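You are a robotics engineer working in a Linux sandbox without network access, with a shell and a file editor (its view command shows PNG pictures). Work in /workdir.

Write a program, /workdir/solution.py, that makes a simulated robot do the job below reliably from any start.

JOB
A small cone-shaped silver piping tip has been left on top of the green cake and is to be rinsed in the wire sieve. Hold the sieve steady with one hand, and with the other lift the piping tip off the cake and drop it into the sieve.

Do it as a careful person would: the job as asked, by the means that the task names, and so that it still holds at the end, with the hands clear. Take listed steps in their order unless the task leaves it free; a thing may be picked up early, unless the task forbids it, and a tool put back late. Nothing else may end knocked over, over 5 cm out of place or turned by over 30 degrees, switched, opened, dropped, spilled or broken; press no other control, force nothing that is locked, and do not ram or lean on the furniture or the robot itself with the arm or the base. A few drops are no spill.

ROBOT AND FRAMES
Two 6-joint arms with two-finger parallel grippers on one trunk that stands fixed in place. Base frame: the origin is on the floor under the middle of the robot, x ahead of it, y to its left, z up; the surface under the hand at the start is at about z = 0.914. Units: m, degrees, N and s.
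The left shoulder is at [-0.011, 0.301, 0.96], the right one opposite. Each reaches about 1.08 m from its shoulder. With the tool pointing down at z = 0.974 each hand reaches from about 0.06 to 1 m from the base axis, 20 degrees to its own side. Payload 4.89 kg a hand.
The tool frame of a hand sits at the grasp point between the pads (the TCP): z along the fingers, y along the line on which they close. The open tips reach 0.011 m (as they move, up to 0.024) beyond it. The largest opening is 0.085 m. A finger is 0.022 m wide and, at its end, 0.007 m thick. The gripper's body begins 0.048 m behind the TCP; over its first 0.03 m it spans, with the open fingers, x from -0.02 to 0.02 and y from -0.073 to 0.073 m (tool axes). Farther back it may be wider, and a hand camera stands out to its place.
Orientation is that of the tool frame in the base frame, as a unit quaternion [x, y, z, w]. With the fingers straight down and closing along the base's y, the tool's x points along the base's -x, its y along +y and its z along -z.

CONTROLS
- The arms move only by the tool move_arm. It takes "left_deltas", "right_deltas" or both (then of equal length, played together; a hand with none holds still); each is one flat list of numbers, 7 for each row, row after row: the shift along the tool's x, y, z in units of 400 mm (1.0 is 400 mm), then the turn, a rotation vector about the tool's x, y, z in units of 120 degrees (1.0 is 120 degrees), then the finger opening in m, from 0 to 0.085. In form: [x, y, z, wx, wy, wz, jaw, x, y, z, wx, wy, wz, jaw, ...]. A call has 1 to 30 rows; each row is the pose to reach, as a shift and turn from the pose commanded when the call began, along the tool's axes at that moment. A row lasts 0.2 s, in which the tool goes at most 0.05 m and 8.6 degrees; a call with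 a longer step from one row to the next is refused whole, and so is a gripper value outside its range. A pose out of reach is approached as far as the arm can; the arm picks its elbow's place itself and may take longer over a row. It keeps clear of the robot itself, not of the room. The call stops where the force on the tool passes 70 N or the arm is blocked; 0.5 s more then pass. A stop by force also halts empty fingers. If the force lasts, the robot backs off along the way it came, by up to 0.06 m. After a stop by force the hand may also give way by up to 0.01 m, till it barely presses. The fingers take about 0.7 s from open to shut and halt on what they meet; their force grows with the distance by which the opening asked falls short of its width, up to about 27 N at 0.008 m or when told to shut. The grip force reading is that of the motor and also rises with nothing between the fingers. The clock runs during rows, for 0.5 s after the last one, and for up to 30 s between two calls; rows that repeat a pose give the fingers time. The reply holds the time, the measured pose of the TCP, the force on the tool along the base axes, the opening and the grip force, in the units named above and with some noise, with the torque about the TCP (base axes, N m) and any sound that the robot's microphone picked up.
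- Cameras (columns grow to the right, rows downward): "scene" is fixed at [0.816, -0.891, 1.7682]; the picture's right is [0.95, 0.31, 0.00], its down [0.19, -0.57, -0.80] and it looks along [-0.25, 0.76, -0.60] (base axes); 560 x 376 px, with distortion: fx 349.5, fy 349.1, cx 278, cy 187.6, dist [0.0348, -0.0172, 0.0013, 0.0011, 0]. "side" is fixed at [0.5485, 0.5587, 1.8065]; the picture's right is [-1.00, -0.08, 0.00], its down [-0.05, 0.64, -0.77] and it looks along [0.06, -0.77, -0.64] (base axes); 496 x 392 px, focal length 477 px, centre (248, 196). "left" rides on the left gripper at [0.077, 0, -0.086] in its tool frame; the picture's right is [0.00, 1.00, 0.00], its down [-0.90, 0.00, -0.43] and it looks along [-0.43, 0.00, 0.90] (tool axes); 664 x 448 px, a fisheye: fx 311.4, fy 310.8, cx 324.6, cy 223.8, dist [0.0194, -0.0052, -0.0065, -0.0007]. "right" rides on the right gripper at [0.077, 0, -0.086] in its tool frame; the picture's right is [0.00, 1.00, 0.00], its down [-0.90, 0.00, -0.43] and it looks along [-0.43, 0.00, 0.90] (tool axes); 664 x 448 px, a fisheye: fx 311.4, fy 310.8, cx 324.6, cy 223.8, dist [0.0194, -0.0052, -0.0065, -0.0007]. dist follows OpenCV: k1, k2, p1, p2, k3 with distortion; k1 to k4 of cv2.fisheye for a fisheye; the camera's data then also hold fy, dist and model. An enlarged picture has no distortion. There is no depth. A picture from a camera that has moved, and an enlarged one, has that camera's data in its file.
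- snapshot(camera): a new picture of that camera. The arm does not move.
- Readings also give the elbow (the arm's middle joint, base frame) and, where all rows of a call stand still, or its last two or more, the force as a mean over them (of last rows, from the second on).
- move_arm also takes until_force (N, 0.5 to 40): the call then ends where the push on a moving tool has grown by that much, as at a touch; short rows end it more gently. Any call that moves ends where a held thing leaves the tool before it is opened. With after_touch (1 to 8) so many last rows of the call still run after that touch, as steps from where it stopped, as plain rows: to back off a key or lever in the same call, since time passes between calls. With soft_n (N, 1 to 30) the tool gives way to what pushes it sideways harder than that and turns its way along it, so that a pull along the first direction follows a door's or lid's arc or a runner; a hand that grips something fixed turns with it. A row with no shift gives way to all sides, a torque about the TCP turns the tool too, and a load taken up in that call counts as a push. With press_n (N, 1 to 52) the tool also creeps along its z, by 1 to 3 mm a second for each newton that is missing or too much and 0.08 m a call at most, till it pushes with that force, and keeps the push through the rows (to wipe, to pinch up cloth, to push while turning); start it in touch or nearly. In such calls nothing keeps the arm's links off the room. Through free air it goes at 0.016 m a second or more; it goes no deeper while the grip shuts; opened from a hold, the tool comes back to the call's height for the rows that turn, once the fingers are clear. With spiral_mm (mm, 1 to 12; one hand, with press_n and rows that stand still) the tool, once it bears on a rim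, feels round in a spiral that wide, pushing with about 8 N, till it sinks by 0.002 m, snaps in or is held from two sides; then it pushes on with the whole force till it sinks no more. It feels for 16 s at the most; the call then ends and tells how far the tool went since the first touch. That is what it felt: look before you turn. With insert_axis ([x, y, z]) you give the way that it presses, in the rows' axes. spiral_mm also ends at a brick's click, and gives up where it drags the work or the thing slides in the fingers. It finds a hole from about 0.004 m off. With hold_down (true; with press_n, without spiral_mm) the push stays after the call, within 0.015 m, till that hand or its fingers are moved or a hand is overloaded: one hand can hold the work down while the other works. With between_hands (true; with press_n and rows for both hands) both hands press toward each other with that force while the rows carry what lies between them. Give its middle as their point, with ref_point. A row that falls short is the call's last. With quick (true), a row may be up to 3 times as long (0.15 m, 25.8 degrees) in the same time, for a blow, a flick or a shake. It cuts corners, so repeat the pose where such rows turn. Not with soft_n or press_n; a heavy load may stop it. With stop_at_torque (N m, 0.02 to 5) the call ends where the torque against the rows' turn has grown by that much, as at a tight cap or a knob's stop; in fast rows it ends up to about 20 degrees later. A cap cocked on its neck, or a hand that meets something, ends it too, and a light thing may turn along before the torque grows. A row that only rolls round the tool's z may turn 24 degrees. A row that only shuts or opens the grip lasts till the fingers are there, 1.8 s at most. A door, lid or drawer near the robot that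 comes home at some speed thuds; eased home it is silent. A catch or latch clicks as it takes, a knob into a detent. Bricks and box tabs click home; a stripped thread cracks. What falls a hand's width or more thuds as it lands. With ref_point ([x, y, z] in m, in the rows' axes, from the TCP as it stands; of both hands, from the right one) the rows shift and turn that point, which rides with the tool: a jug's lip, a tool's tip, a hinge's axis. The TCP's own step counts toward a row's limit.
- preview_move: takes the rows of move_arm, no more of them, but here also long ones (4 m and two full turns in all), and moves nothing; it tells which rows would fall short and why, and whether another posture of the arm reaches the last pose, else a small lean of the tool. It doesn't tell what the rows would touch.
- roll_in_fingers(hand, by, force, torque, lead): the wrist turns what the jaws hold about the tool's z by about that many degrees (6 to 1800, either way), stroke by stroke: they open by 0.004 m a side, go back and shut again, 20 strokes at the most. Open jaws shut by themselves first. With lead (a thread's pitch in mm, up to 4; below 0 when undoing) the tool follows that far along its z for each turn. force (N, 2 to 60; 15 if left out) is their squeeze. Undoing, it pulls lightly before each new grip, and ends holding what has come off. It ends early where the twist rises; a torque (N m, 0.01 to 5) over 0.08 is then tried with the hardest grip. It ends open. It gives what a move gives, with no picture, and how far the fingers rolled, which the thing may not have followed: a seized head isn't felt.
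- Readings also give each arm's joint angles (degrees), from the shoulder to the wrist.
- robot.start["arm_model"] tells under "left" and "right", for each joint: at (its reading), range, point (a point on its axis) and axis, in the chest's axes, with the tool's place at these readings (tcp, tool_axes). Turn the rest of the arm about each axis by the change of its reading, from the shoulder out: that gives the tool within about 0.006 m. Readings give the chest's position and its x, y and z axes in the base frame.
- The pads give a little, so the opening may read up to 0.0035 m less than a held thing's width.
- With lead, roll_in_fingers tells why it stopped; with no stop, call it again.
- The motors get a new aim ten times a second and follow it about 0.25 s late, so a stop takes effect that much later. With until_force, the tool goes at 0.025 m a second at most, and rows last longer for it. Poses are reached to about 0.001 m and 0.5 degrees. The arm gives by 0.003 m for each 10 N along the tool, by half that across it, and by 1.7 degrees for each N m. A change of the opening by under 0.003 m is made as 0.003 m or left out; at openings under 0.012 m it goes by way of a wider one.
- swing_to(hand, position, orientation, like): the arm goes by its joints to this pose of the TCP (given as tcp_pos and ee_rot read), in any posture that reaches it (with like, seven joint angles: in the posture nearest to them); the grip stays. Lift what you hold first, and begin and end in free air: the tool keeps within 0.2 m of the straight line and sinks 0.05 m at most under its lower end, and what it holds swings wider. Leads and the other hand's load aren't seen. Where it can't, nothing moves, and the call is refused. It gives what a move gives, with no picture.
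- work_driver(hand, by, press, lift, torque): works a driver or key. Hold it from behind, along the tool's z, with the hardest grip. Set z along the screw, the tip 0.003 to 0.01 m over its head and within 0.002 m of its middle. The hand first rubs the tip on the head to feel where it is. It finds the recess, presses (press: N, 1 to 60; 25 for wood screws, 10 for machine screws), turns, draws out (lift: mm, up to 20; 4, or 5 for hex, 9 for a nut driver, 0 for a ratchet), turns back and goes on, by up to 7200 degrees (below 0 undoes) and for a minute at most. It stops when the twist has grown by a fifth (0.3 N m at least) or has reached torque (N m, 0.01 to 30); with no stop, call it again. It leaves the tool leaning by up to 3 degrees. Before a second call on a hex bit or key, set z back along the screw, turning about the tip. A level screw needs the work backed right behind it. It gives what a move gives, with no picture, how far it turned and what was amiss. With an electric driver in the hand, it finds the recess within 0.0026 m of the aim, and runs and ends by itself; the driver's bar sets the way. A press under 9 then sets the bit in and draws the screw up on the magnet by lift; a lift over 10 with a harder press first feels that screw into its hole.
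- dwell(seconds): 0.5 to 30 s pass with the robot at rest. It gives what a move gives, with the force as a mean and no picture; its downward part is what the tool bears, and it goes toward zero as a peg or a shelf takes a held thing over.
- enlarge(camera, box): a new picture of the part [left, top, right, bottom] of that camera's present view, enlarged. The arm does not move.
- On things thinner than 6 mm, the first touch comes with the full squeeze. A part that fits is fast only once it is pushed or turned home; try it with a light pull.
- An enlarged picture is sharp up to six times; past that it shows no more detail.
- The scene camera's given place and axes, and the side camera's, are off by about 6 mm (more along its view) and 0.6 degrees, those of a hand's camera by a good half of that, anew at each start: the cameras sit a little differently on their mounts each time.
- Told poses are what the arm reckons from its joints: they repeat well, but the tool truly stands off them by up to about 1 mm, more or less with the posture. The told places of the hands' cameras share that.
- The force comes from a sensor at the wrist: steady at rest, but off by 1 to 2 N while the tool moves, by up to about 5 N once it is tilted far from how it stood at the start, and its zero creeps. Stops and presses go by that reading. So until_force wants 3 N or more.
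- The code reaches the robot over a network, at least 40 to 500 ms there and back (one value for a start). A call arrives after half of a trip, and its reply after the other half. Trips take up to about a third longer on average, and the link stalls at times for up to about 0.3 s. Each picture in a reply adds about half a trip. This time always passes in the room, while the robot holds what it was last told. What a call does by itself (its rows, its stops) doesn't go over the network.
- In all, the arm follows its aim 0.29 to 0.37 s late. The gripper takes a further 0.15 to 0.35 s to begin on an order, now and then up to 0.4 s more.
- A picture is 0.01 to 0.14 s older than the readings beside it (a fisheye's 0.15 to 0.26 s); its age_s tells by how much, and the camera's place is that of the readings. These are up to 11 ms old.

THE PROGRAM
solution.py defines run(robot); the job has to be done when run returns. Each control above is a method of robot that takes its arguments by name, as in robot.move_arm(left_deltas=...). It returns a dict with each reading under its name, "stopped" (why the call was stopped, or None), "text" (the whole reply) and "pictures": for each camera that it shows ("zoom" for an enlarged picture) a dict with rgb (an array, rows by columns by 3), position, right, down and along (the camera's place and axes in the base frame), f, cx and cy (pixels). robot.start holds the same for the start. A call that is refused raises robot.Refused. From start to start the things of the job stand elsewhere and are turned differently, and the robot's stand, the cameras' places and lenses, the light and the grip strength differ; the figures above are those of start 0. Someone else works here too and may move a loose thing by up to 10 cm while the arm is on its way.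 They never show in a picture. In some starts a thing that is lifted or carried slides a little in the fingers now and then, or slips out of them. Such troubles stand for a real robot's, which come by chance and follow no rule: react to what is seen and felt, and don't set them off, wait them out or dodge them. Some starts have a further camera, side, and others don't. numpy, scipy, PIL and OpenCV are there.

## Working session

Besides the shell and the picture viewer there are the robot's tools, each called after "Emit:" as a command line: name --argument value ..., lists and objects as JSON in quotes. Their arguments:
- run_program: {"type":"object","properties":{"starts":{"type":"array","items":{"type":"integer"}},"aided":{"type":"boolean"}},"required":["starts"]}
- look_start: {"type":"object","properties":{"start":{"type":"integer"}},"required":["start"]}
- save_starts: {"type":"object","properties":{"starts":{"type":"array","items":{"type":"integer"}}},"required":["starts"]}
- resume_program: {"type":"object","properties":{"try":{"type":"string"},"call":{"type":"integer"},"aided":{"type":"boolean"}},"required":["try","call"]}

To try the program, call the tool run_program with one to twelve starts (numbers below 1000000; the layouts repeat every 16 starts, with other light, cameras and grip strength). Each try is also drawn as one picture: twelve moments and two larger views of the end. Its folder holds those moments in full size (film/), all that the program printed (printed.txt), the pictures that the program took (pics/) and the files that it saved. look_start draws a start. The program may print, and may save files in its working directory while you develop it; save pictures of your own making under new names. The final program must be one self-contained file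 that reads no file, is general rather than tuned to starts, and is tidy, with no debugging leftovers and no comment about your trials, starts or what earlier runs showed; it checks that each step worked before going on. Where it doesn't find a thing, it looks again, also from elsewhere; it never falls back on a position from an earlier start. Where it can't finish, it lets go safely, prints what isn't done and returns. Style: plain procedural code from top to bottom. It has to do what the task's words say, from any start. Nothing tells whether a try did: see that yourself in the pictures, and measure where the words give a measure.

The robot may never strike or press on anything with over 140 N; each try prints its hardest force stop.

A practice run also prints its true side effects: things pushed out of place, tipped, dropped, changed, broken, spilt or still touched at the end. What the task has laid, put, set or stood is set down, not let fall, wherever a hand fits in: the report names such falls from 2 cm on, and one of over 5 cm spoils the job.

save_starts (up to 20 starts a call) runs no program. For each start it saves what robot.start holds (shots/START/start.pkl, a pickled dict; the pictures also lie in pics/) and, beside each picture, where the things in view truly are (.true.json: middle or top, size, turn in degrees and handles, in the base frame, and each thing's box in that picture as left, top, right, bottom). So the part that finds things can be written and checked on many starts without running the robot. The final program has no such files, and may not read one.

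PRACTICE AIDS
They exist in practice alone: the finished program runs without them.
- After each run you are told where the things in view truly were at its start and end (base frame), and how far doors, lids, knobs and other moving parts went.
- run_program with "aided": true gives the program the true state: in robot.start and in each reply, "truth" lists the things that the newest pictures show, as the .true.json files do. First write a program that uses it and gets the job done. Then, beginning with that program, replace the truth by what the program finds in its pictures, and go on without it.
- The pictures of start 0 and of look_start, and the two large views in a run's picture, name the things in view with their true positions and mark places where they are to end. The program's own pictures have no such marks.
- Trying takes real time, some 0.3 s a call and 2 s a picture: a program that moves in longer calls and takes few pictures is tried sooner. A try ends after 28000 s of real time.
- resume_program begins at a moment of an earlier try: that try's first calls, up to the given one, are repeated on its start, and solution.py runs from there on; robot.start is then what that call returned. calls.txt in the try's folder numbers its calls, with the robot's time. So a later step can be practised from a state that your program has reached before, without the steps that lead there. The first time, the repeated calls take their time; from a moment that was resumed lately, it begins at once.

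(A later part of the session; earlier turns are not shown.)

View /workdir/pics/m_scene.png

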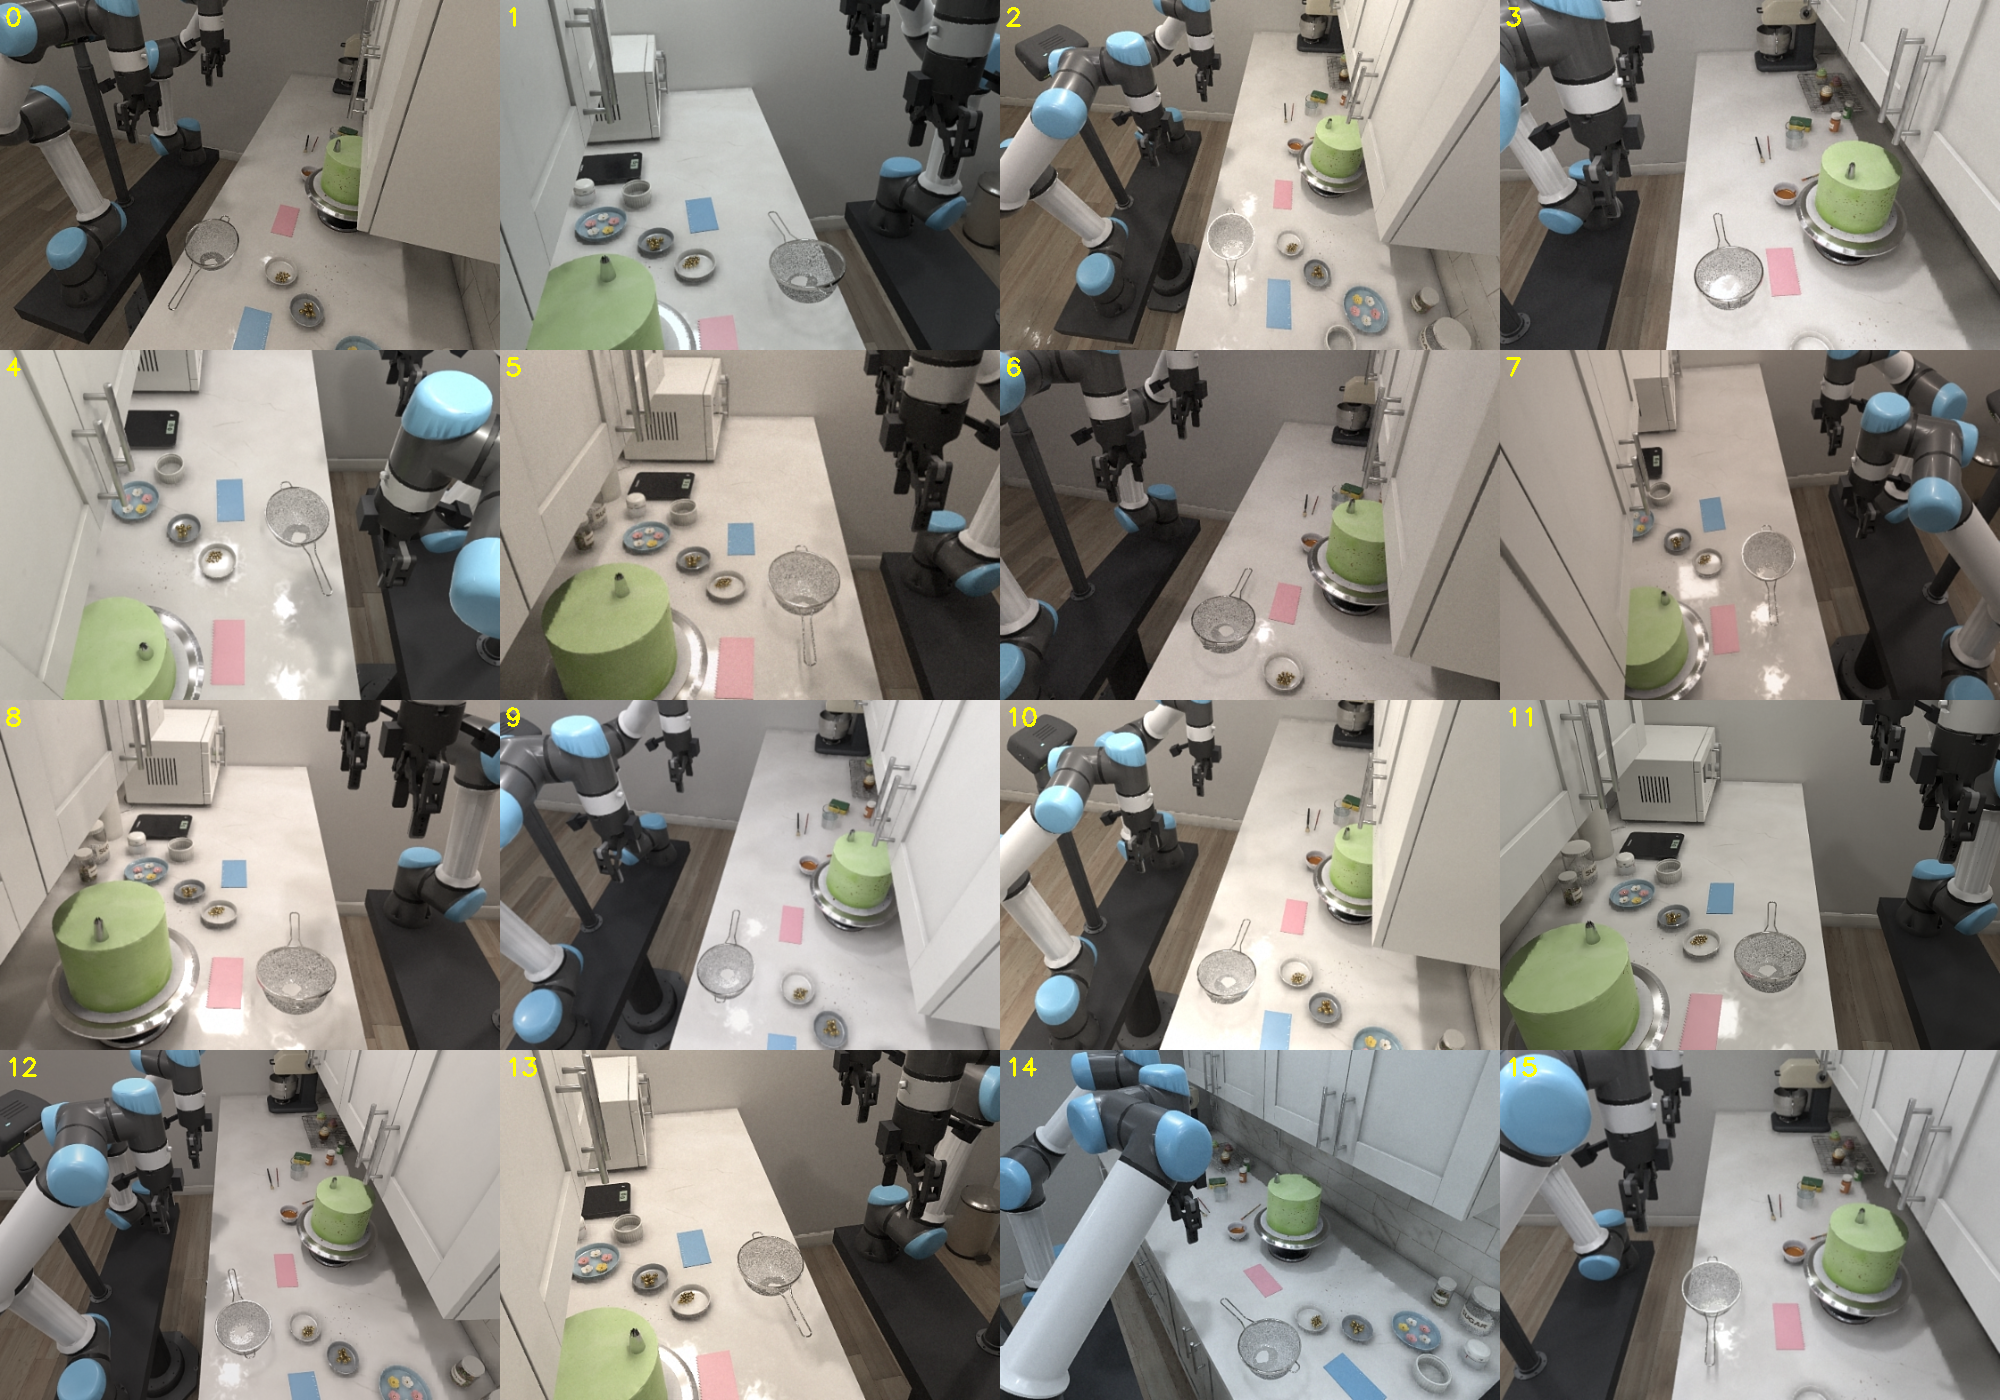

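View /workdir/pics/m_side.png

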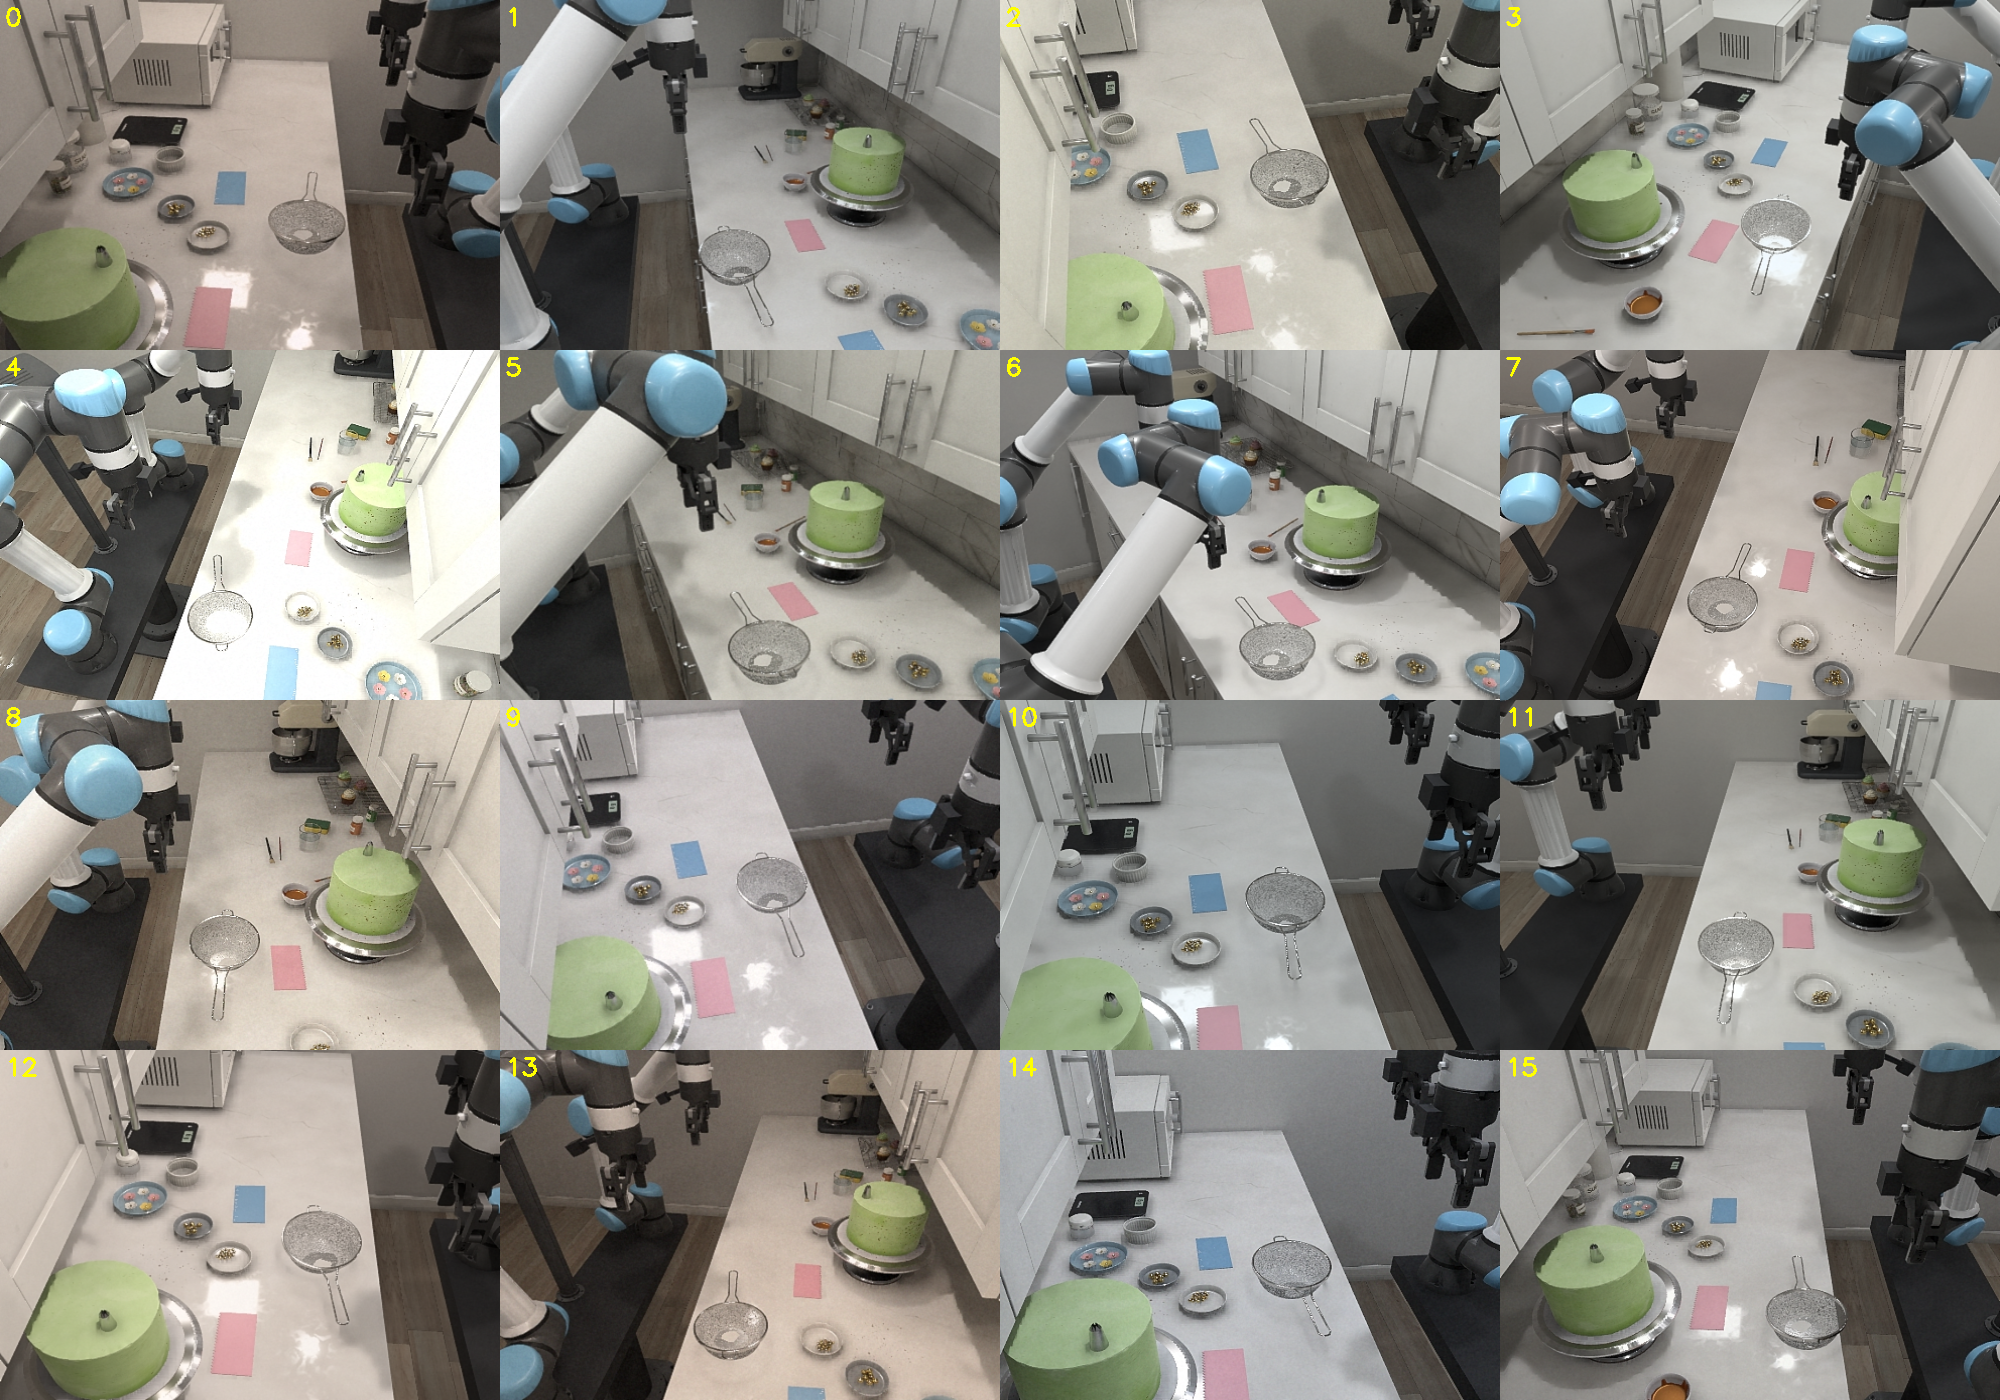

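View /workdir/pics/m_right.png

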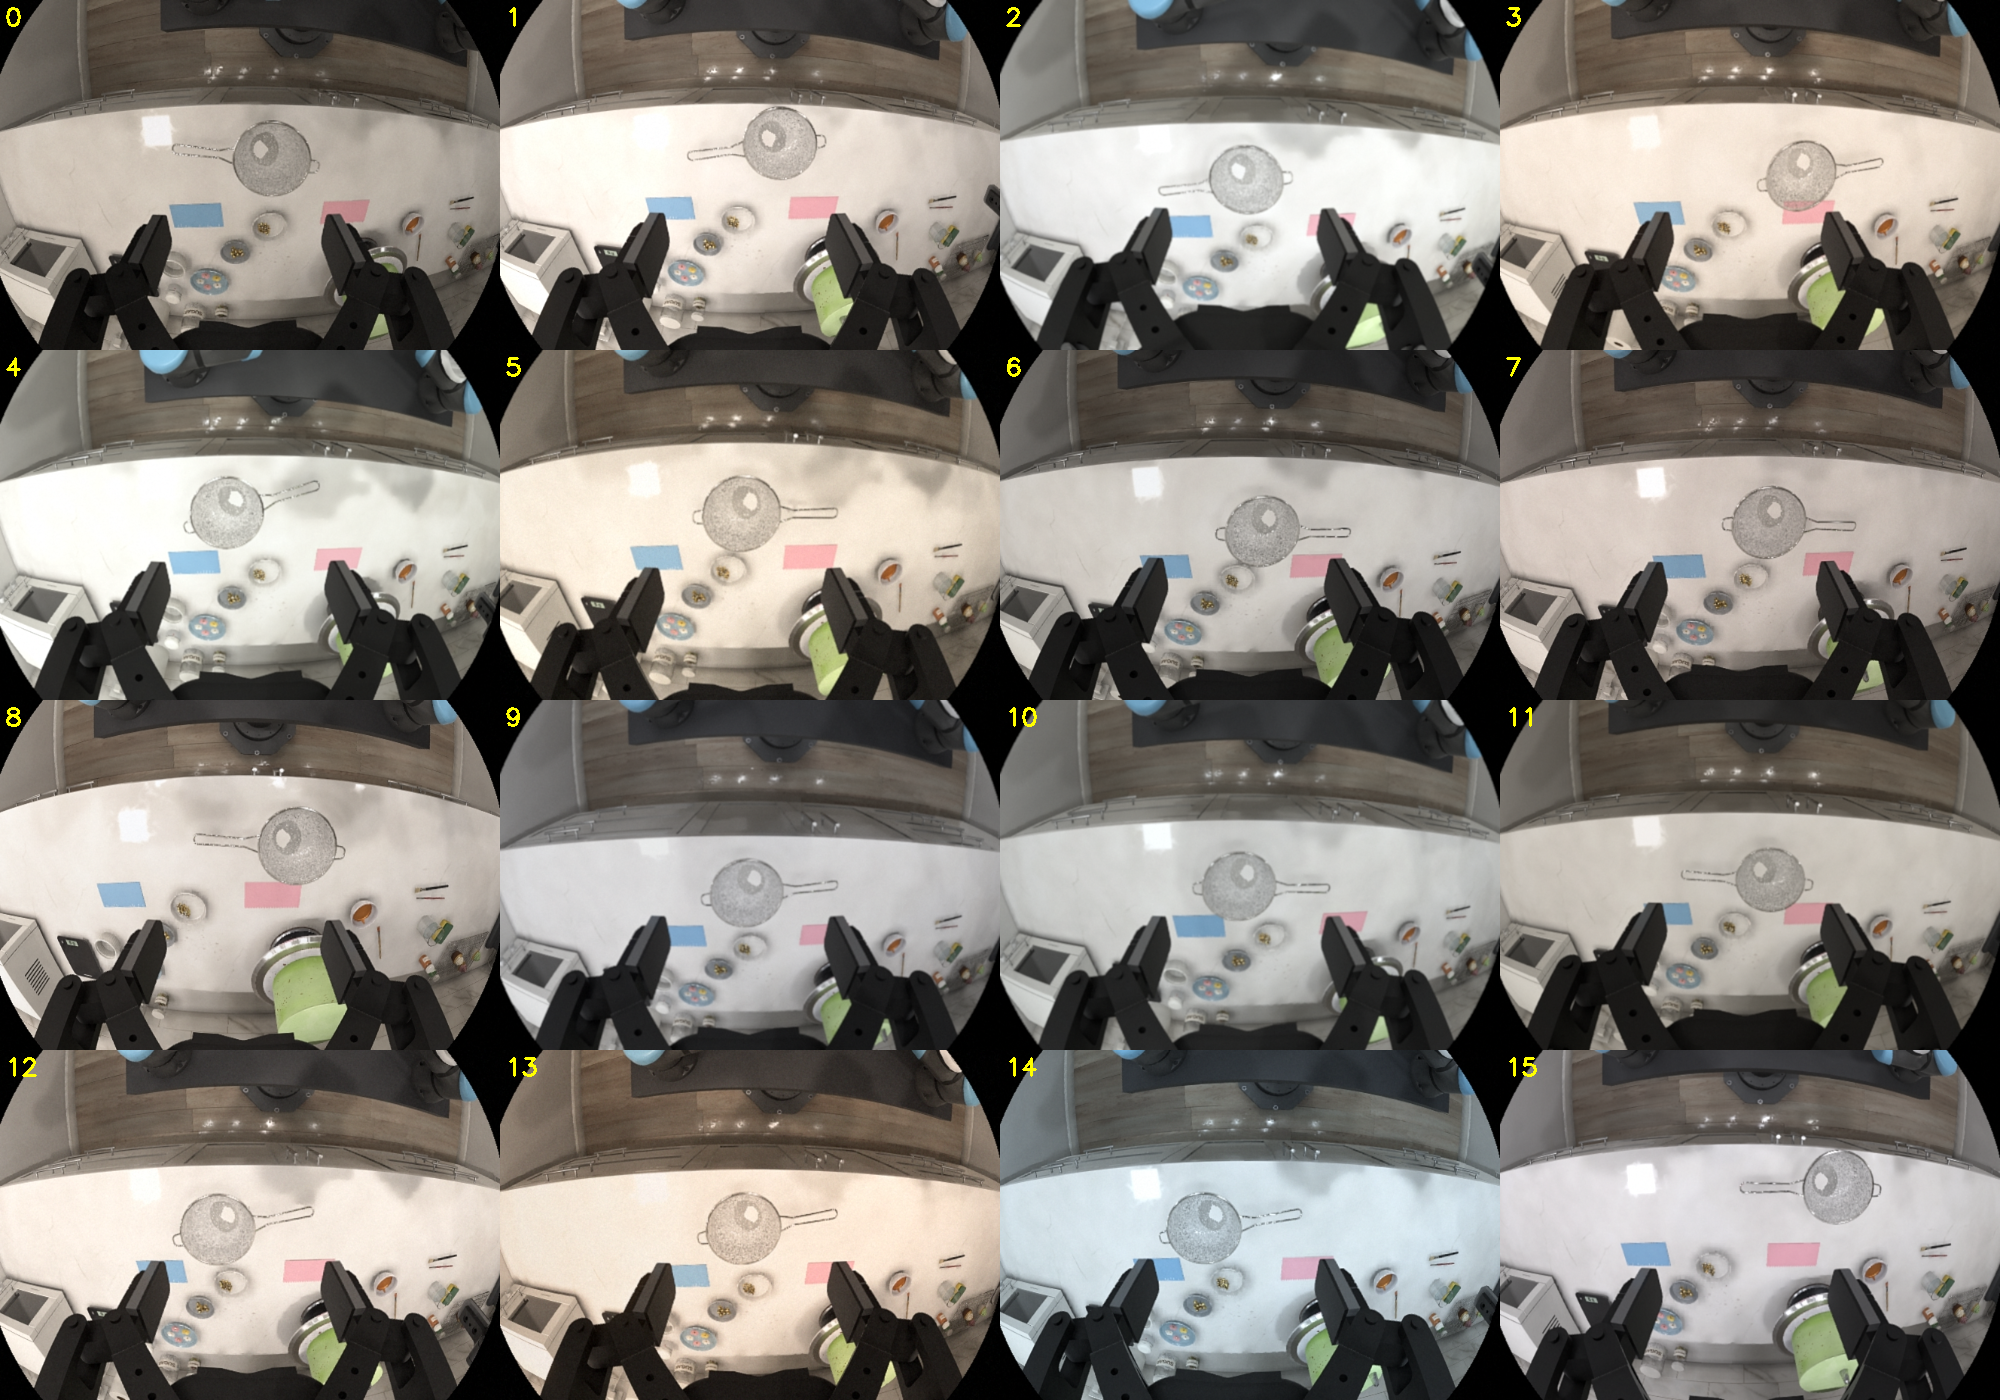

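View /workdir/pics/m_left.png

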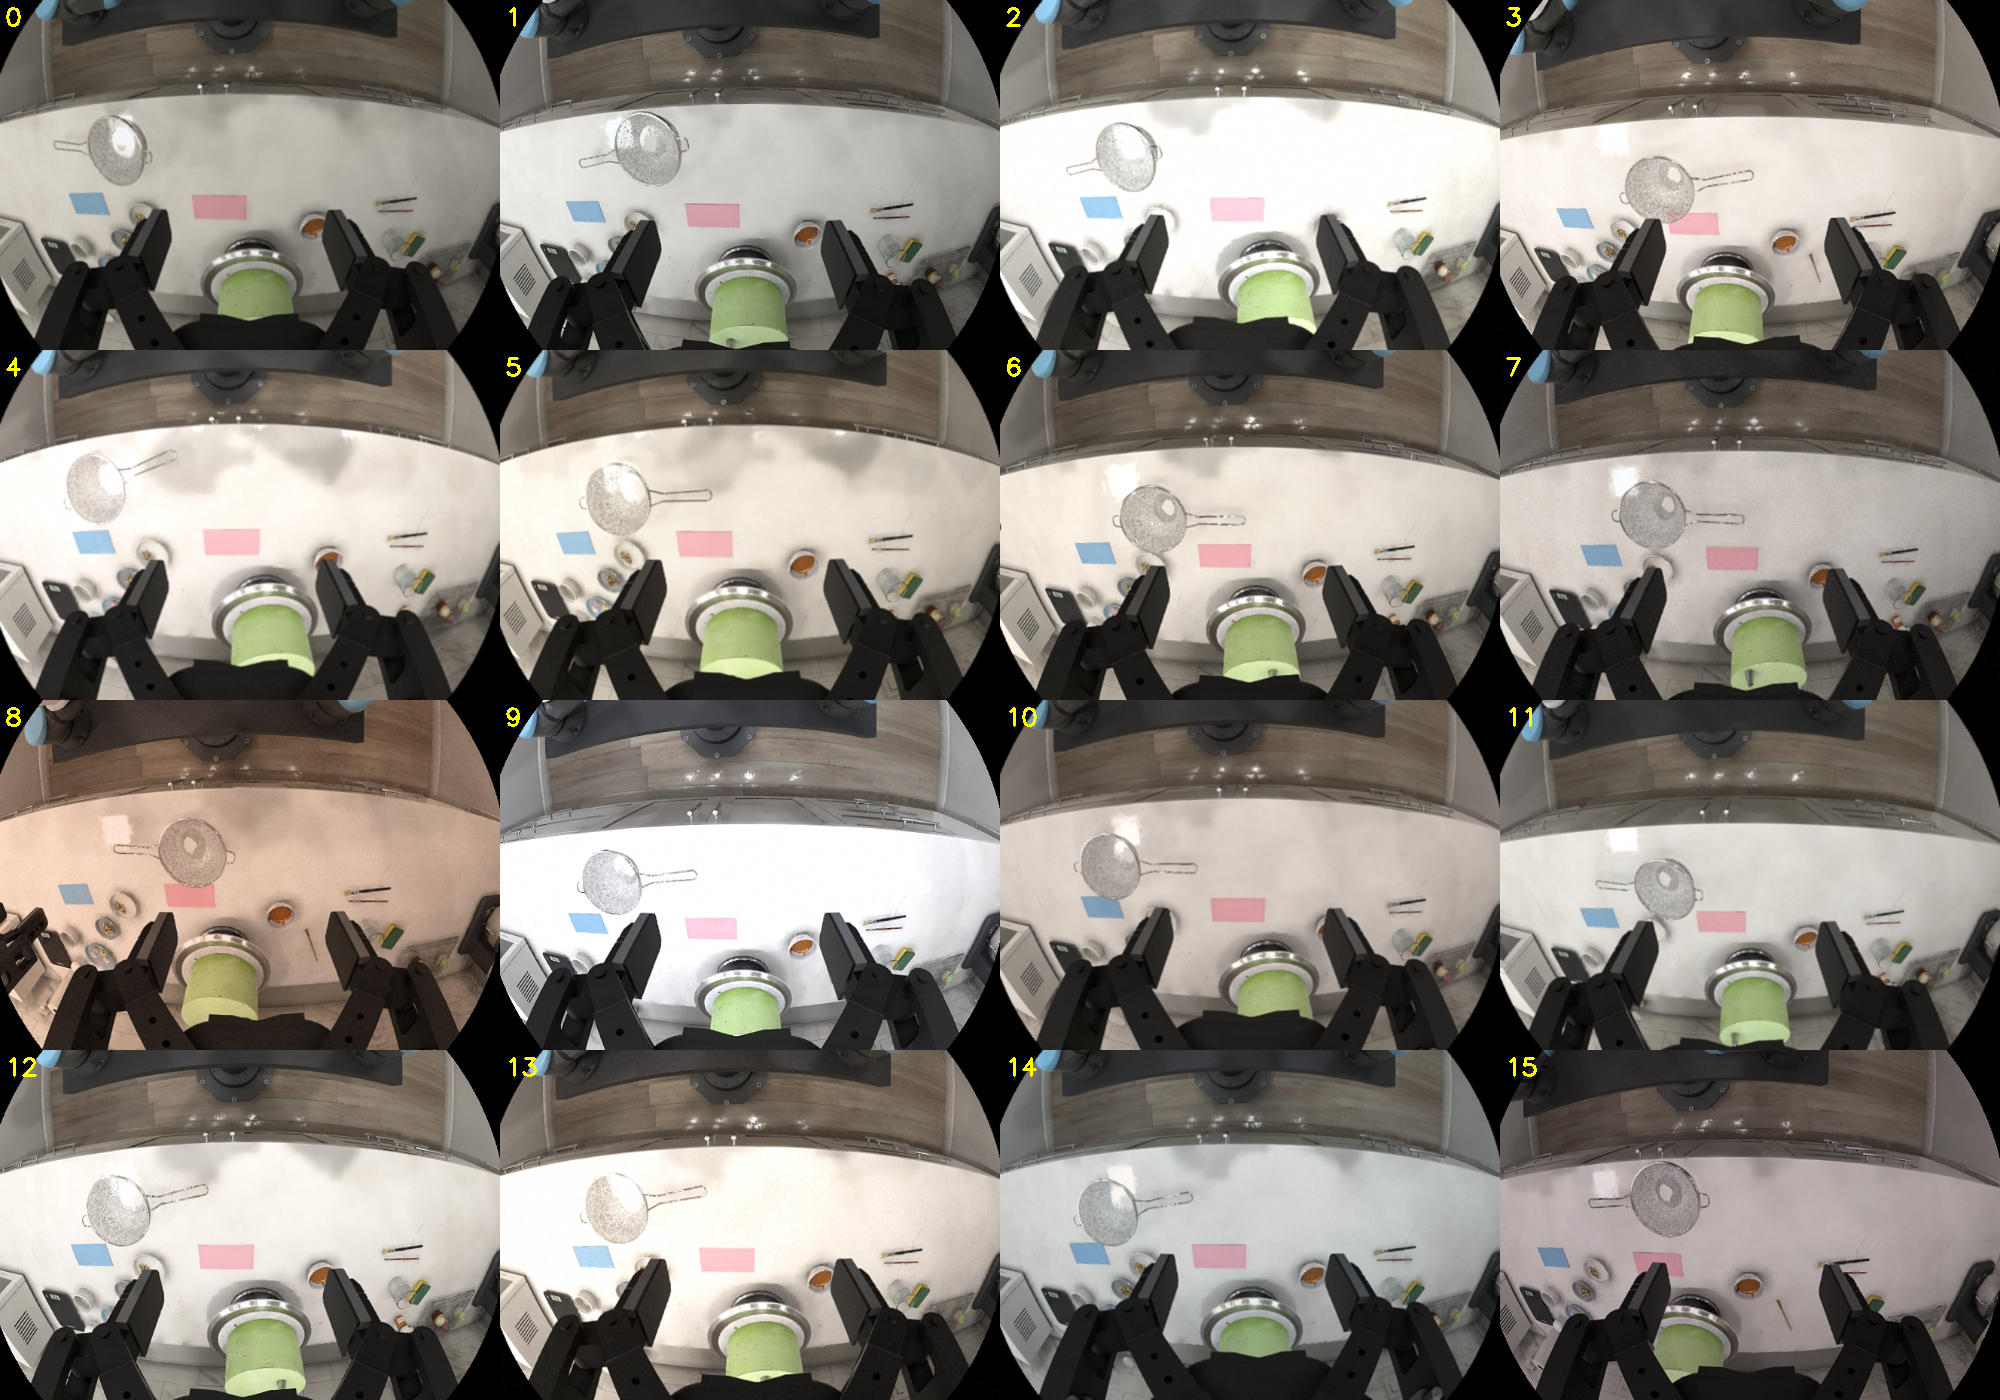

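```bash
mkdir -p /workdir/dev; cd /workdir; cat > dev/base.py <<'EOF'
import numpy as np, cv2, pickle
from scipy.spatial.transform import Rotation as Rot

def pose(r, h):
    return np.array(r[h+'_tcp_pos'], float), Rot.from_quat(r[h+'_ee_rot']).as_matrix()

def tool(az, pitch, roll=0.0):
    """az: heading of the fingers, pitch: degrees below level; roll 0 = camera below/behind"""
    a, p = np.radians([az, pitch])
    z = np.array([np.cos(a)*np.cos(p), np.sin(a)*np.cos(p), -np.sin(p)])
    y = np.array([-np.sin(a), np.cos(a), 0])
    return np.column_stack([np.cross(y, z), y, z]) @ Rot.from_euler('z', roll, degrees=True).as_matrix()

def rows_to(r, h, p, R, jaw, step=0.04, turn=7.5):
    p0, R0 = pose(r, h)
    d = R0.T @ (np.array(p) - p0)
    w = Rot.from_matrix(R0.T @ R).as_rotvec(degrees=True)
    n = max(1, int(np.ceil(max(np.linalg.norm(d)/step, np.linalg.norm(w)/turn))))
    out = []
    for i in list(range(1, n+1)) + [n, n]:
        out += list(d*i/n/0.4) + list(w*i/n/120) + [jaw]
    return [float(v) for v in out]

def go(robot, r, h, p, R, jaw=0.085, **kw):
    r = robot.move_arm(**{h+'_deltas': rows_to(r, h, p, R, jaw)}, **kw)
    return r

def project(c, P):
    P = np.atleast_2d(P) - np.array(c['position'])
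    x, y, z = P @ np.array(c['right']), P @ np.array(c['down']), P @ np.array(c['along'])
    k = c.get('dist'); m = c.get('model')
    if m == 'fisheye':
        r = np.hypot(x, y) + 1e-12; t = np.arctan2(r, z); t2 = t*t
        s = t*(1+t2*(k[0]+t2*(k[1]+t2*(k[2]+t2*k[3]))))/r
        u, v = x*s, y*s
    else:
        u, v = x/z, y/z
        if k is not None:
            r2 = u*u+v*v; g = 1+r2*(k[0]+r2*(k[1]+r2*k[4]))
            u, v = u*g+2*k[2]*u*v+k[3]*(r2+2*u*u), v*g+k[2]*(r2+2*v*v)+2*k[3]*u*v
    return np.column_stack([c['cx']+c['f']*u, c['cy']+c.get('fy', c['f'])*v])

def rays(c, uv):
    uv = np.atleast_2d(uv).astype(float)
    K = np.array([[c['f'],0,c['cx']],[0,c.get('fy',c['f']),c['cy']],[0,0,1.]])
    if c.get('model') == 'fisheye':
        a = (uv[:,0]-c['cx'])/c['f']; b = (uv[:,1]-c['cy'])/c['fy']; rd = np.hypot(a,b)+1e-12; t = rd.copy(); k = c['dist']
        for _ in range(10):
            t2 = t*t; t = rd/(1+t2*(k[0]+t2*(k[1]+t2*(k[2]+t2*k[3]))))
        d = np.column_stack([a/rd*np.sin(t), b/rd*np.sin(t), np.cos(t)])
    else:
        n = cv2.undistortPoints(uv[:,None], K, np.array(c['dist'],float) if c.get('dist') is not None else None)[:,0]
        d = np.column_stack([n, np.ones(len(n))]); d /= np.linalg.norm(d,axis=1)[:,None]
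    return d @ np.array([c['right'], c['down'], c['along']])

def at_z(c, uv, z):
    d = rays(c, uv); o = np.array(c['position'])
    return o + d*((z-o[2])/d[:,2])[:,None]

def tri(obs):
    A = np.zeros((3,3)); b = np.zeros(3)
    for c, uv in obs:
        d = rays(c, uv)[0]; M = np.eye(3)-np.outer(d,d); A += M; b += M@np.array(c['position'])
    return np.linalg.solve(A, b)
EOF
cat dev/base.py > solution.py; cat >> solution.py <<'EOF'

def run(robot):
    r = robot.start
    T = {t['name']: t for t in r['truth']} if isinstance(r['truth'], list) else r['truth']
    print(r['truth'])
    sv = np.array(T['sieve']['centre']); tip = np.array(T['large star piping tip']['centre'])
    def zoom(cam, P, half):
        c = robot.snapshot(camera=cam)['pictures'][cam]
        u, v = project(c, P)[0]
        z = robot.enlarge(camera=cam, box=[int(u-half), int(v-half), int(u+half), int(v+half)])
        print(z['text'], {k: (v if k != 'rgb' else v.shape) for k, v in z['pictures']['zoom'].items()})
    zoom('scene', sv, 70)
    zoom('side', tip, 35)
    r = go(robot, r, 'right', [sv[0]-0.02, sv[1], 1.12], tool(0, 90))
    print(r['text'], list(r['pictures']), list(r))
    r = go(robot, r, 'right', [sv[0]-0.15, sv[1], 1.05], tool(0, 55))
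    print(r['text'])
    zoom('right', sv, 180)
    r = go(robot, r, 'left', [0.50, tip[1]+0.12, 1.40], tool(0, 35))
    print(r['text'])
    r = go(robot, r, 'left', [0.55, tip[1]-0.08, 1.36], tool(0, 35))
    print(r['text'])
    r = go(robot, r, 'left', tip+[-0.12, 0, 0.06], tool(0, 40))
    print(r['text'])
    zoom('left', tip, 50)
    zoom('side', pose(r, 'left')[0]+[-0.1, 0, 0.05], 130)
    zoom('scene', pose(r, 'left')[0]+[-0.05, 0, 0.05], 80)
    print(robot.preview_move(left_deltas=[0,0,1.5,0,0,0,0.085])['text'])
    print(robot.preview_move(left_deltas=[0,0,0,0,0,1.49,0.085]))
EOF
```

```text
(no output)
```

Emit:
run_program --starts '[0]' --aided true

```text
start 0: the program ran to its end; ended at 16 s after 19 calls; force stops 0; side effects: none; picture: runs/002_start0/film.png
truly, at the start (base frame, m): sieve middle [0.476, -0.314, 0.96], turned -95.0 degrees; large star piping tip middle [0.819, 0.083, 1.218], turned 45.0 degrees
truly, at the end (base frame, m): sieve middle [0.476, -0.314, 0.96], turned -95.0 degrees; large star piping tip middle [0.819, 0.083, 1.218], turned 45.0 degrees; green cake middle [0.885, 0.103, 1.122], turned -90.0 degrees; cake board middle [0.882, 0.101, 1.045], turned -90.0 degrees; turntable platter middle [0.881, 0.095, 1.037], turned to 0.0 degrees (shut 0.0, open 360.0); pink icing comb middle [0.68, 0.0, 0.915], turned -90.0 degrees; cake turntable middle [0.881, 0.095, 0.968], turned -90.0 degrees; small paint bowl middle [0.728, 0.279, 0.937], turned -90.0 degrees; small gold pearl middle [0.705, -0.264, 0.922], turned -90.0 degrees; small gold pearl middle [0.71, -0.272, 0.922], turned -90.0 degrees; small gold pearl middle [0.708, -0.252, 0.922], turned -90.0 degrees; blue icing smoother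 middle [0.685, -0.459, 0.915], turned -87.0 degrees; small gold pearl middle [0.712, -0.259, 0.922], turned -90.0 degrees; small gold pearl middle [0.718, -0.269, 0.922], turned -90.0 degrees; small gold pearl middle [0.716, -0.252, 0.922], turned -90.0 degrees; small gold pearl middle [0.716, -0.243, 0.922], turned -90.0 degrees
truly, parts that move: turntable platter turns from 0 (shut) to 360 (open) degrees: 0 at the start, 0 to 0 on the way, 0 at the end
 '', 'truth': [{'name': 'sieve', 'centre': [0.476, -0.314, 0.96], 'size': [0.347, 0.17, 0.093], 'yaw': -95.0, 'tilt': 0, 'foot_top_z': [0.914, 1.007], 'handles': [[0.465, -0.422, 0.975]]}, {'name': 'large star piping tip', 'centre': [0.819, 0.083, 1.218], 'size': [0.025, 0.025, 0.042], 'yaw': 45.0, 'tilt': 0, 'foot_top_z': [1.197, 1.239]}, {'name': 'green cake', 'centre': [0.885, 0.103, 1.122], 'size': [0.208, 0.208, 0.151], 'yaw': -90.0, 'tilt': 0, 'foot_top_z': [1.046, 1.197]}, {'name': 'cake board', 'centre': [0.882, 0.101, 1.045], 'size': [0.254, 0.254, 0.003], 'yaw': -90.0, 'tilt': 0, 'foot_top_z': [1.043, 1.046]}, {'name': 'turntable platter', 'centre': [0.881, 0.095, 1.037], 'handles': [[0.731, 0.095, 1.037]], 'moves': 'turns', 'axis': [0.0, 0.0, 1.0], 'pivot': [0.881, 0.095, 1.033], 'now': 0.0, 'shut_open': [0.0, 360.0]}, {'name': 'pink icing comb', 'centre': [0.68, 0.0, 0.915], 'size': [0.158, 0.082, 0.002], 'yaw': -90.0, 'tilt': 0, 'foot_top_z': [0.914, 0.916]}, {'name': 'cake turntable', 'centre': [0.881, 0.095, 0.968], 'size': [0.184, 0.184, 0.108], 'yaw': -90.0, 'tilt': 0, 'foot_top_z': [0.914, 1.022]}, {'name': 'small paint bowl', 'centre': [0.728, 0.279, 0.937], 'size': [0.09, 0.087, 0.046], 'yaw': -90.0, 'tilt': 0, 'foot_top_z': [0.914, 0.96]}, {'name': 'small gold pearl', 'centre': [0.705, -0.264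, 0.922], 'size': [0.008, 0.008, 0.008], 'yaw': -90.0, 'tilt': 0, 'foot_top_z': [0.918, 0.926]}, {'name': 'small gold pearl', 'centre': [0.71, -0.272, 0.922], 'size': [0.008, 0.008, 0.008], 'yaw': -90.0, 'tilt': 0, 'foot_top_z': [0.918, 0.926]}, {'name': 'small gold pearl', 'centre': [0.708, -0.252, 0.922], 'size': [0.008, 0.008, 0.008], 'yaw': -90.0, 'tilt': 0, 'foot_top_z': [0.918, 0.926]}, {'name': 'blue icing smoother', 'centre': [0.685, -0.459, 0.915], 'size': [0.158, 0.082, 0.002], 'yaw': -87.0, 'tilt': 0, 'foot_top_z': [0.914, 0.916]}, {'name': 'small gold pearl', 'centre': [0.712, -0.259, 0.922], 'size': [0.008, 0.008, 0.008], 'yaw': -90.0, 'tilt': 0, 'foot_top_z': [0.918, 0.926]}, {'name': 'small gold pearl', 'centre': [0.718, -0.269, 0.922], 'size': [0.008, 0.008, 0.008], 'yaw': -90.0, 'tilt': 0, 'foot_top_z': [0.918, 0.926]}, {'name': 'small gold pearl', 'centre': [0.716, -0.252, 0.922], 'size': [0.008, 0.008, 0.008], 'yaw': -90.0, 'tilt': 0, 'foot_top_z': [0.918, 0.926]}, {'name': 'small gold pearl', 'centre': [0.716, -0.243, 0.922], 'size': [0.008, 0.008, 0.008], 'yaw': -90.0, 'tilt': 0, 'foot_top_z': [0.918, 0.926]}], 'pictures': {}}
```

```bash
cd /workdir; ls runs/002_start0 runs/002_start0/pics; cat runs/002_start0/calls.txt | cut -c1-150; cut -c1-900 runs/002_start0/printed.txt | head -120 | grep -v "^\(left\|right\)_\(elbow\|wrist\|grasp\|grip\|ft\)"
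```

```text
runs/002_start0:
calls.txt
film
film.png
pics
printed.txt
solution.py

runs/002_start0/pics:
000_left.json
000_left.png
000_right.json
000_right.png
000_scene.json
000_scene.png
000_side.json
000_side.png
001_scene.json
001_scene.png
002_zoom.json
002_zoom.png
003_side.json
003_side.png
004_zoom.json
004_zoom.png
008_right.json
008_right.png
009_zoom.json
009_zoom.png
014_left.json
014_left.png
015_zoom.json
015_zoom.png
016_side.json
016_side.png
017_zoom.json
017_zoom.png
018_scene.json
018_scene.png
019_zoom.json
019_zoom.png
1 0.1 s snapshot
2 0.4 s enlarge
3 0.6 s snapshot
4 0.9 s enlarge
5 3.7 s move_arm
6 5.9 s move_arm
7 6.1 s snapshot
8 6.4 s enlarge
9 9.3 s move_arm
10 11.7 s move_arm
11 13.9 s move_arm
12 14.1 s snapshot
13 14.3 s enlarge
14 14.6 s snapshot
15 14.8 s enlarge
16 15.1 s snapshot
17 15.3 s enlarge
18 15.5 s preview_move
19 15.7 s preview_move
[{'name': 'sieve', 'centre': [0.476, -0.314, 0.96], 'size': [0.347, 0.17, 0.093], 'yaw': -95.0, 'tilt': 0, 'foot_top_z': [0.914, 1.007], 'handles': [[0.465, -0.422, 0.975]]}, {'name': 'large star piping tip', 'centre': [0.819, 0.083, 1.218], 'size': [0.025, 0.025, 0.042], 'yaw': 45.0, 'tilt': 0, 'foot_top_z': [1.197, 1.239]}]
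2.70 times; it has an f, cx and cy of its own {'position': array([ 0.816 , -0.891 ,  1.7682]), 'right': array([0.9507, 0.3101, 0.    ]), 'down': array([ 0.1855, -0.5689, -0.8012]), 'along': array([-0.2484,  0.7617, -0.5984]), 'f': 944.5, 'cx': 417.3, 'cy': -49.6, 'age_s': 0.02, 'rgb': (375, 560, 3)}
5.60 times; it has an f, cx and cy of its own {'position': array([0.5485, 0.5587, 1.8065]), 'right': array([-0.9968, -0.0803,  0.    ]), 'down': array([-0.0512,  0.6355, -0.7704]), 'along': array([ 0.0619, -0.7679, -0.6376]), 'f': 2672.7, 'cx': 1065.6, 'cy': -285.6, 'age_s': 0.054, 'rgb': (392, 496, 3)}
t: 3.7
left_tcp_pos: [0.3815, 0.0726, 1.3949]
left_ee_rot: [0.0, 1.0, 0.0, 0.0]
left_mean force: [-0.15, -0.09, -0.45]
left_joint angles: [30.8, 7.7, 0.0, 41.5, 49.2, 90.0, 30.8]
right_tcp_pos: [0.4559, -0.3141, 1.1201]
right_ee_rot: [0.0, 1.0, 0.0, 0.0]
right_mean force: [0.32, -0.18, -0.57]
right_joint angles: [-4.1, -14.2, 0.0, 105.7, 91.4, 90.0, -4.1]
right joints allow a turn about the tool's z of: [180.0, -170.0]
chest position: [0.0002, 0.0, 0.9601]
chest axes: [[1.0, 0.0, 0.0], [0.0, 1.0, 0.0], [0.0, 0.0, 1.0]] [] ['stopped', 'text', 't', 'left_tcp_pos', 'left_ee_rot', 'left_ft_force', 'left_mean force', 'left_wrist_torque', 'left_grip_width', 'left_grasp_force', 'left_joint angles', 'left_elbow', 'right_tcp_pos', 'right_ee_rot', 'right_ft_force', 'right_mean force', 'right_wrist_torque', 'right_grip_width', 'right_grasp_force', 'right_joint angles', 'right_elbow', "right joints allow a turn about the tool's z of", 'chest position', 'chest axes', 'truth', 'pictures']
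t: 5.9
left_tcp_pos: [0.3814, 0.0725, 1.3949]
left_ee_rot: [0.0, 1.0, 0.0, 0.0]
left_mean force: [-0.01, 0.49, 0.21]
left_joint angles: [30.8, 7.7, 0.0, 41.5, 49.2, 90.0, 30.8]
right_tcp_pos: [0.3265, -0.3133, 1.0495]
right_ee_rot: [0.0, 0.954, 0.001, 0.301]
right_mean force: [-1.17, 0.01, -0.22]
right_joint angles: [-14.2, -62.2, 0.0, 147.3, 119.3, 81.7, -11.6]
right joints allow a turn about the tool's z of: [180.0, -160.0]
chest position: [0.0002, 0.0, 0.9601]
chest axes: [[1.0, 0.0, 0.0], [0.0, 1.0, 0.0], [0.0, 0.0, 1.0]]
1.35 times; it has an f, cx and cy of its own {'position': array([ 0.2139, -0.3136,  1.0754]), 'right': array([5.0e-04, 1.0e+00, 3.2e-03]), 'down': array([ 0.4941, -0.003 ,  0.8695]), 'along': array([ 0.8695,  0.001 , -0.4941]), 'f': 419.8, 'cx': 333.4, 'cy': 260.0, 'age_s': 0.19, 'rgb': (664, 664, 3)}
t: 9.3
left_tcp_pos: [0.5003, 0.203, 1.3999]
left_ee_rot: [-0.002, 0.887, 0.0, 0.462]
left_mean force: [-0.76, -0.14, 1.9]
left_joint angles: [17.6, -19.6, 0.0, 95.2, 129.3, 104.4, 10.5]
right_tcp_pos: [0.3266, -0.3132, 1.0496]
right_ee_rot: [0.0, 0.954, 0.001, 0.301]
right_mean force: [-1.08, -0.65, 0.14]
right_joint angles: [-14.2, -62.1, 0.0, 147.3, 119.3, 81.8, -11.6]
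left joints allow a turn about the tool's z of: [180.0, -160.0]
chest position: [0.0002, 0.0, 0.9601]
chest axes: [[1.0, 0.0, 0.0], [0.0, 1.0, 0.0], [0.0, 0.0, 1.0]]
t: 11.7
left_tcp_pos: [0.5494, 0.0026, 1.3595]
left_ee_rot: [0.001, 0.888, -0.001, 0.46]
left_mean force: [-0.45, -0.66, 1.7]
left_joint angles: [39.7, 4.5, 0.0, 79.5, 131.6, 121.3, 25.5]
right_tcp_pos: [0.3266, -0.3136, 1.0495]
right_ee_rot: [0.0, 0.954, 0.001, 0.301]
right_mean force: [-1.1, -0.18, 0.37]
right_joint angles: [-14.3, -62.2, 0.0, 147.3, 119.3, 81.7, -11.7]
left joints allow a turn about the tool's z of: [200.0, -150.0]
chest position: [0.0002, -0.0001, 0.9601]
chest axes: [[1.0, 0.0, 0.0], [0.0, 1.0, 0.0001], [0.0, -0.0001, 1.0]]
t: 13.9
left_tcp_pos: [0.6989, 0.0835, 1.2787]
left_ee_rot: [0.002, 0.906, 0.001, 0.423]
left_mean force: [-0.65, -0.31, 1.13]
left_joint angles: [22.9, 12.1, 0.0, 80.1, 140.0, 107.4, 15.0]
right_tcp_pos: [0.3266, -0.3133, 1.0495]
right_ee_rot: [0.0, 0.954, 0.001, 0.301]
right_mean force: [-1.41, -0.33, 0.42]
right_joint angles: [-14.2, -62.1, 0.0, 147.3, 119.3, 81.7, -11.6]
left joints allow a turn about the tool's z of: [190.0, -160.0]
chest position: [0.0003, 0.0, 0.9601]
chest axes: [[1.0, 0.0, 0.0], [0.0, 1.0, 0.0], [0.0, 0.0, 1.0]]
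6.52 times; it has an f, cx and cy of its own {'position': array([0.5828, 0.0844, 1.276 ]), 'right': array([0.0024, 1.    , 0.0029]), 'down': array([ 0.2505, -0.0035,  0.9681]), 'along': array([ 0.9681, -0.0016, -0.2505]), 'f': 2030.3, 'cx': 342.7, 'cy': 310.1, 'age_s': 0.225, 'rgb': (664, 664, 3)}
1.51 times; it has an f, cx and cy of its own {'position': array([0.5485, 0.5587, 1.8065]), 'right': array([-0.9968, -0.0803,  0.    ]), 'down': array([-0.0512,  0.6355, -0.7704]), 'along': array([ 0.0619, -0.7679, -0.6376]), 'f': 719.6, 'cx': 261.6, 'cy': 128.2, 'age_s': 0.035, 'rgb': (392, 496, 3)}
2.35 times; it has an f, cx and cy of its own {'position': array([ 0.816 , -0.891 ,  1.7682]), 'right': array([0.9507, 0.3101, 0.    ]), 'down': array([ 0.1855, -0.5689, -0.8012]), 'along': array([-0.2484,  0.7617, -0.5984]), 'f': 822.8, 'cx': 170.1, 'cy': 372.0, 'age_s': 0.05, 'rgb': (375, 560, 3)}
left hand would fall short: row 1 (row 1: joint 3 at its end (1 is at the shoulder); short by 0.12 m and 0.0 degrees; no clear posture reaches the last pose from here)
{'stopped': None, 'text': 'every row is in reach', 'every row is in reach': '', 'truth': [{'name': 'sieve', 'centre': [0.476, -0.314, 0.96], 'size': [0.347, 0.17, 0.093], 'yaw': -95.0, 'tilt': 0, 'foot_top_z': [0.914, 1.007], 'handles': [[0.465, -0.422, 0.975]]}, {'name': 'large star piping tip', 'centre': [0.819, 0.083, 1.218], 'size': [0.025, 0.025, 0.042], 'yaw': 45.0, 'tilt': 0, 'foot_top_z': [1.197, 1.239]}, {'name': 'green cake', 'centre': [0.885, 0.103, 1.122], 'size': [0.208, 0.208, 0.151], 'yaw': -90.0, 'tilt': 0, 'foot_top_z': [1.046, 1.197]}, {'name': 'cake board', 'centre': [0.882, 0.101, 1.045], 'size': [0.254, 0.254, 0.003], 'yaw': -90.0, 'tilt': 0, 'foot_top_z': [1.043, 1.046]}, {'name': 'turntable platter',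 'centre': [0.881, 0.095, 1.037], 'handles': [[0.731, 0.095, 1.037]], 'moves': 'turns', 'axis': [0.0, 0.0, 1.0], 'pivot': [0.881, 0.095, 1.033], 'now': 0.0, 'shut_open'
```

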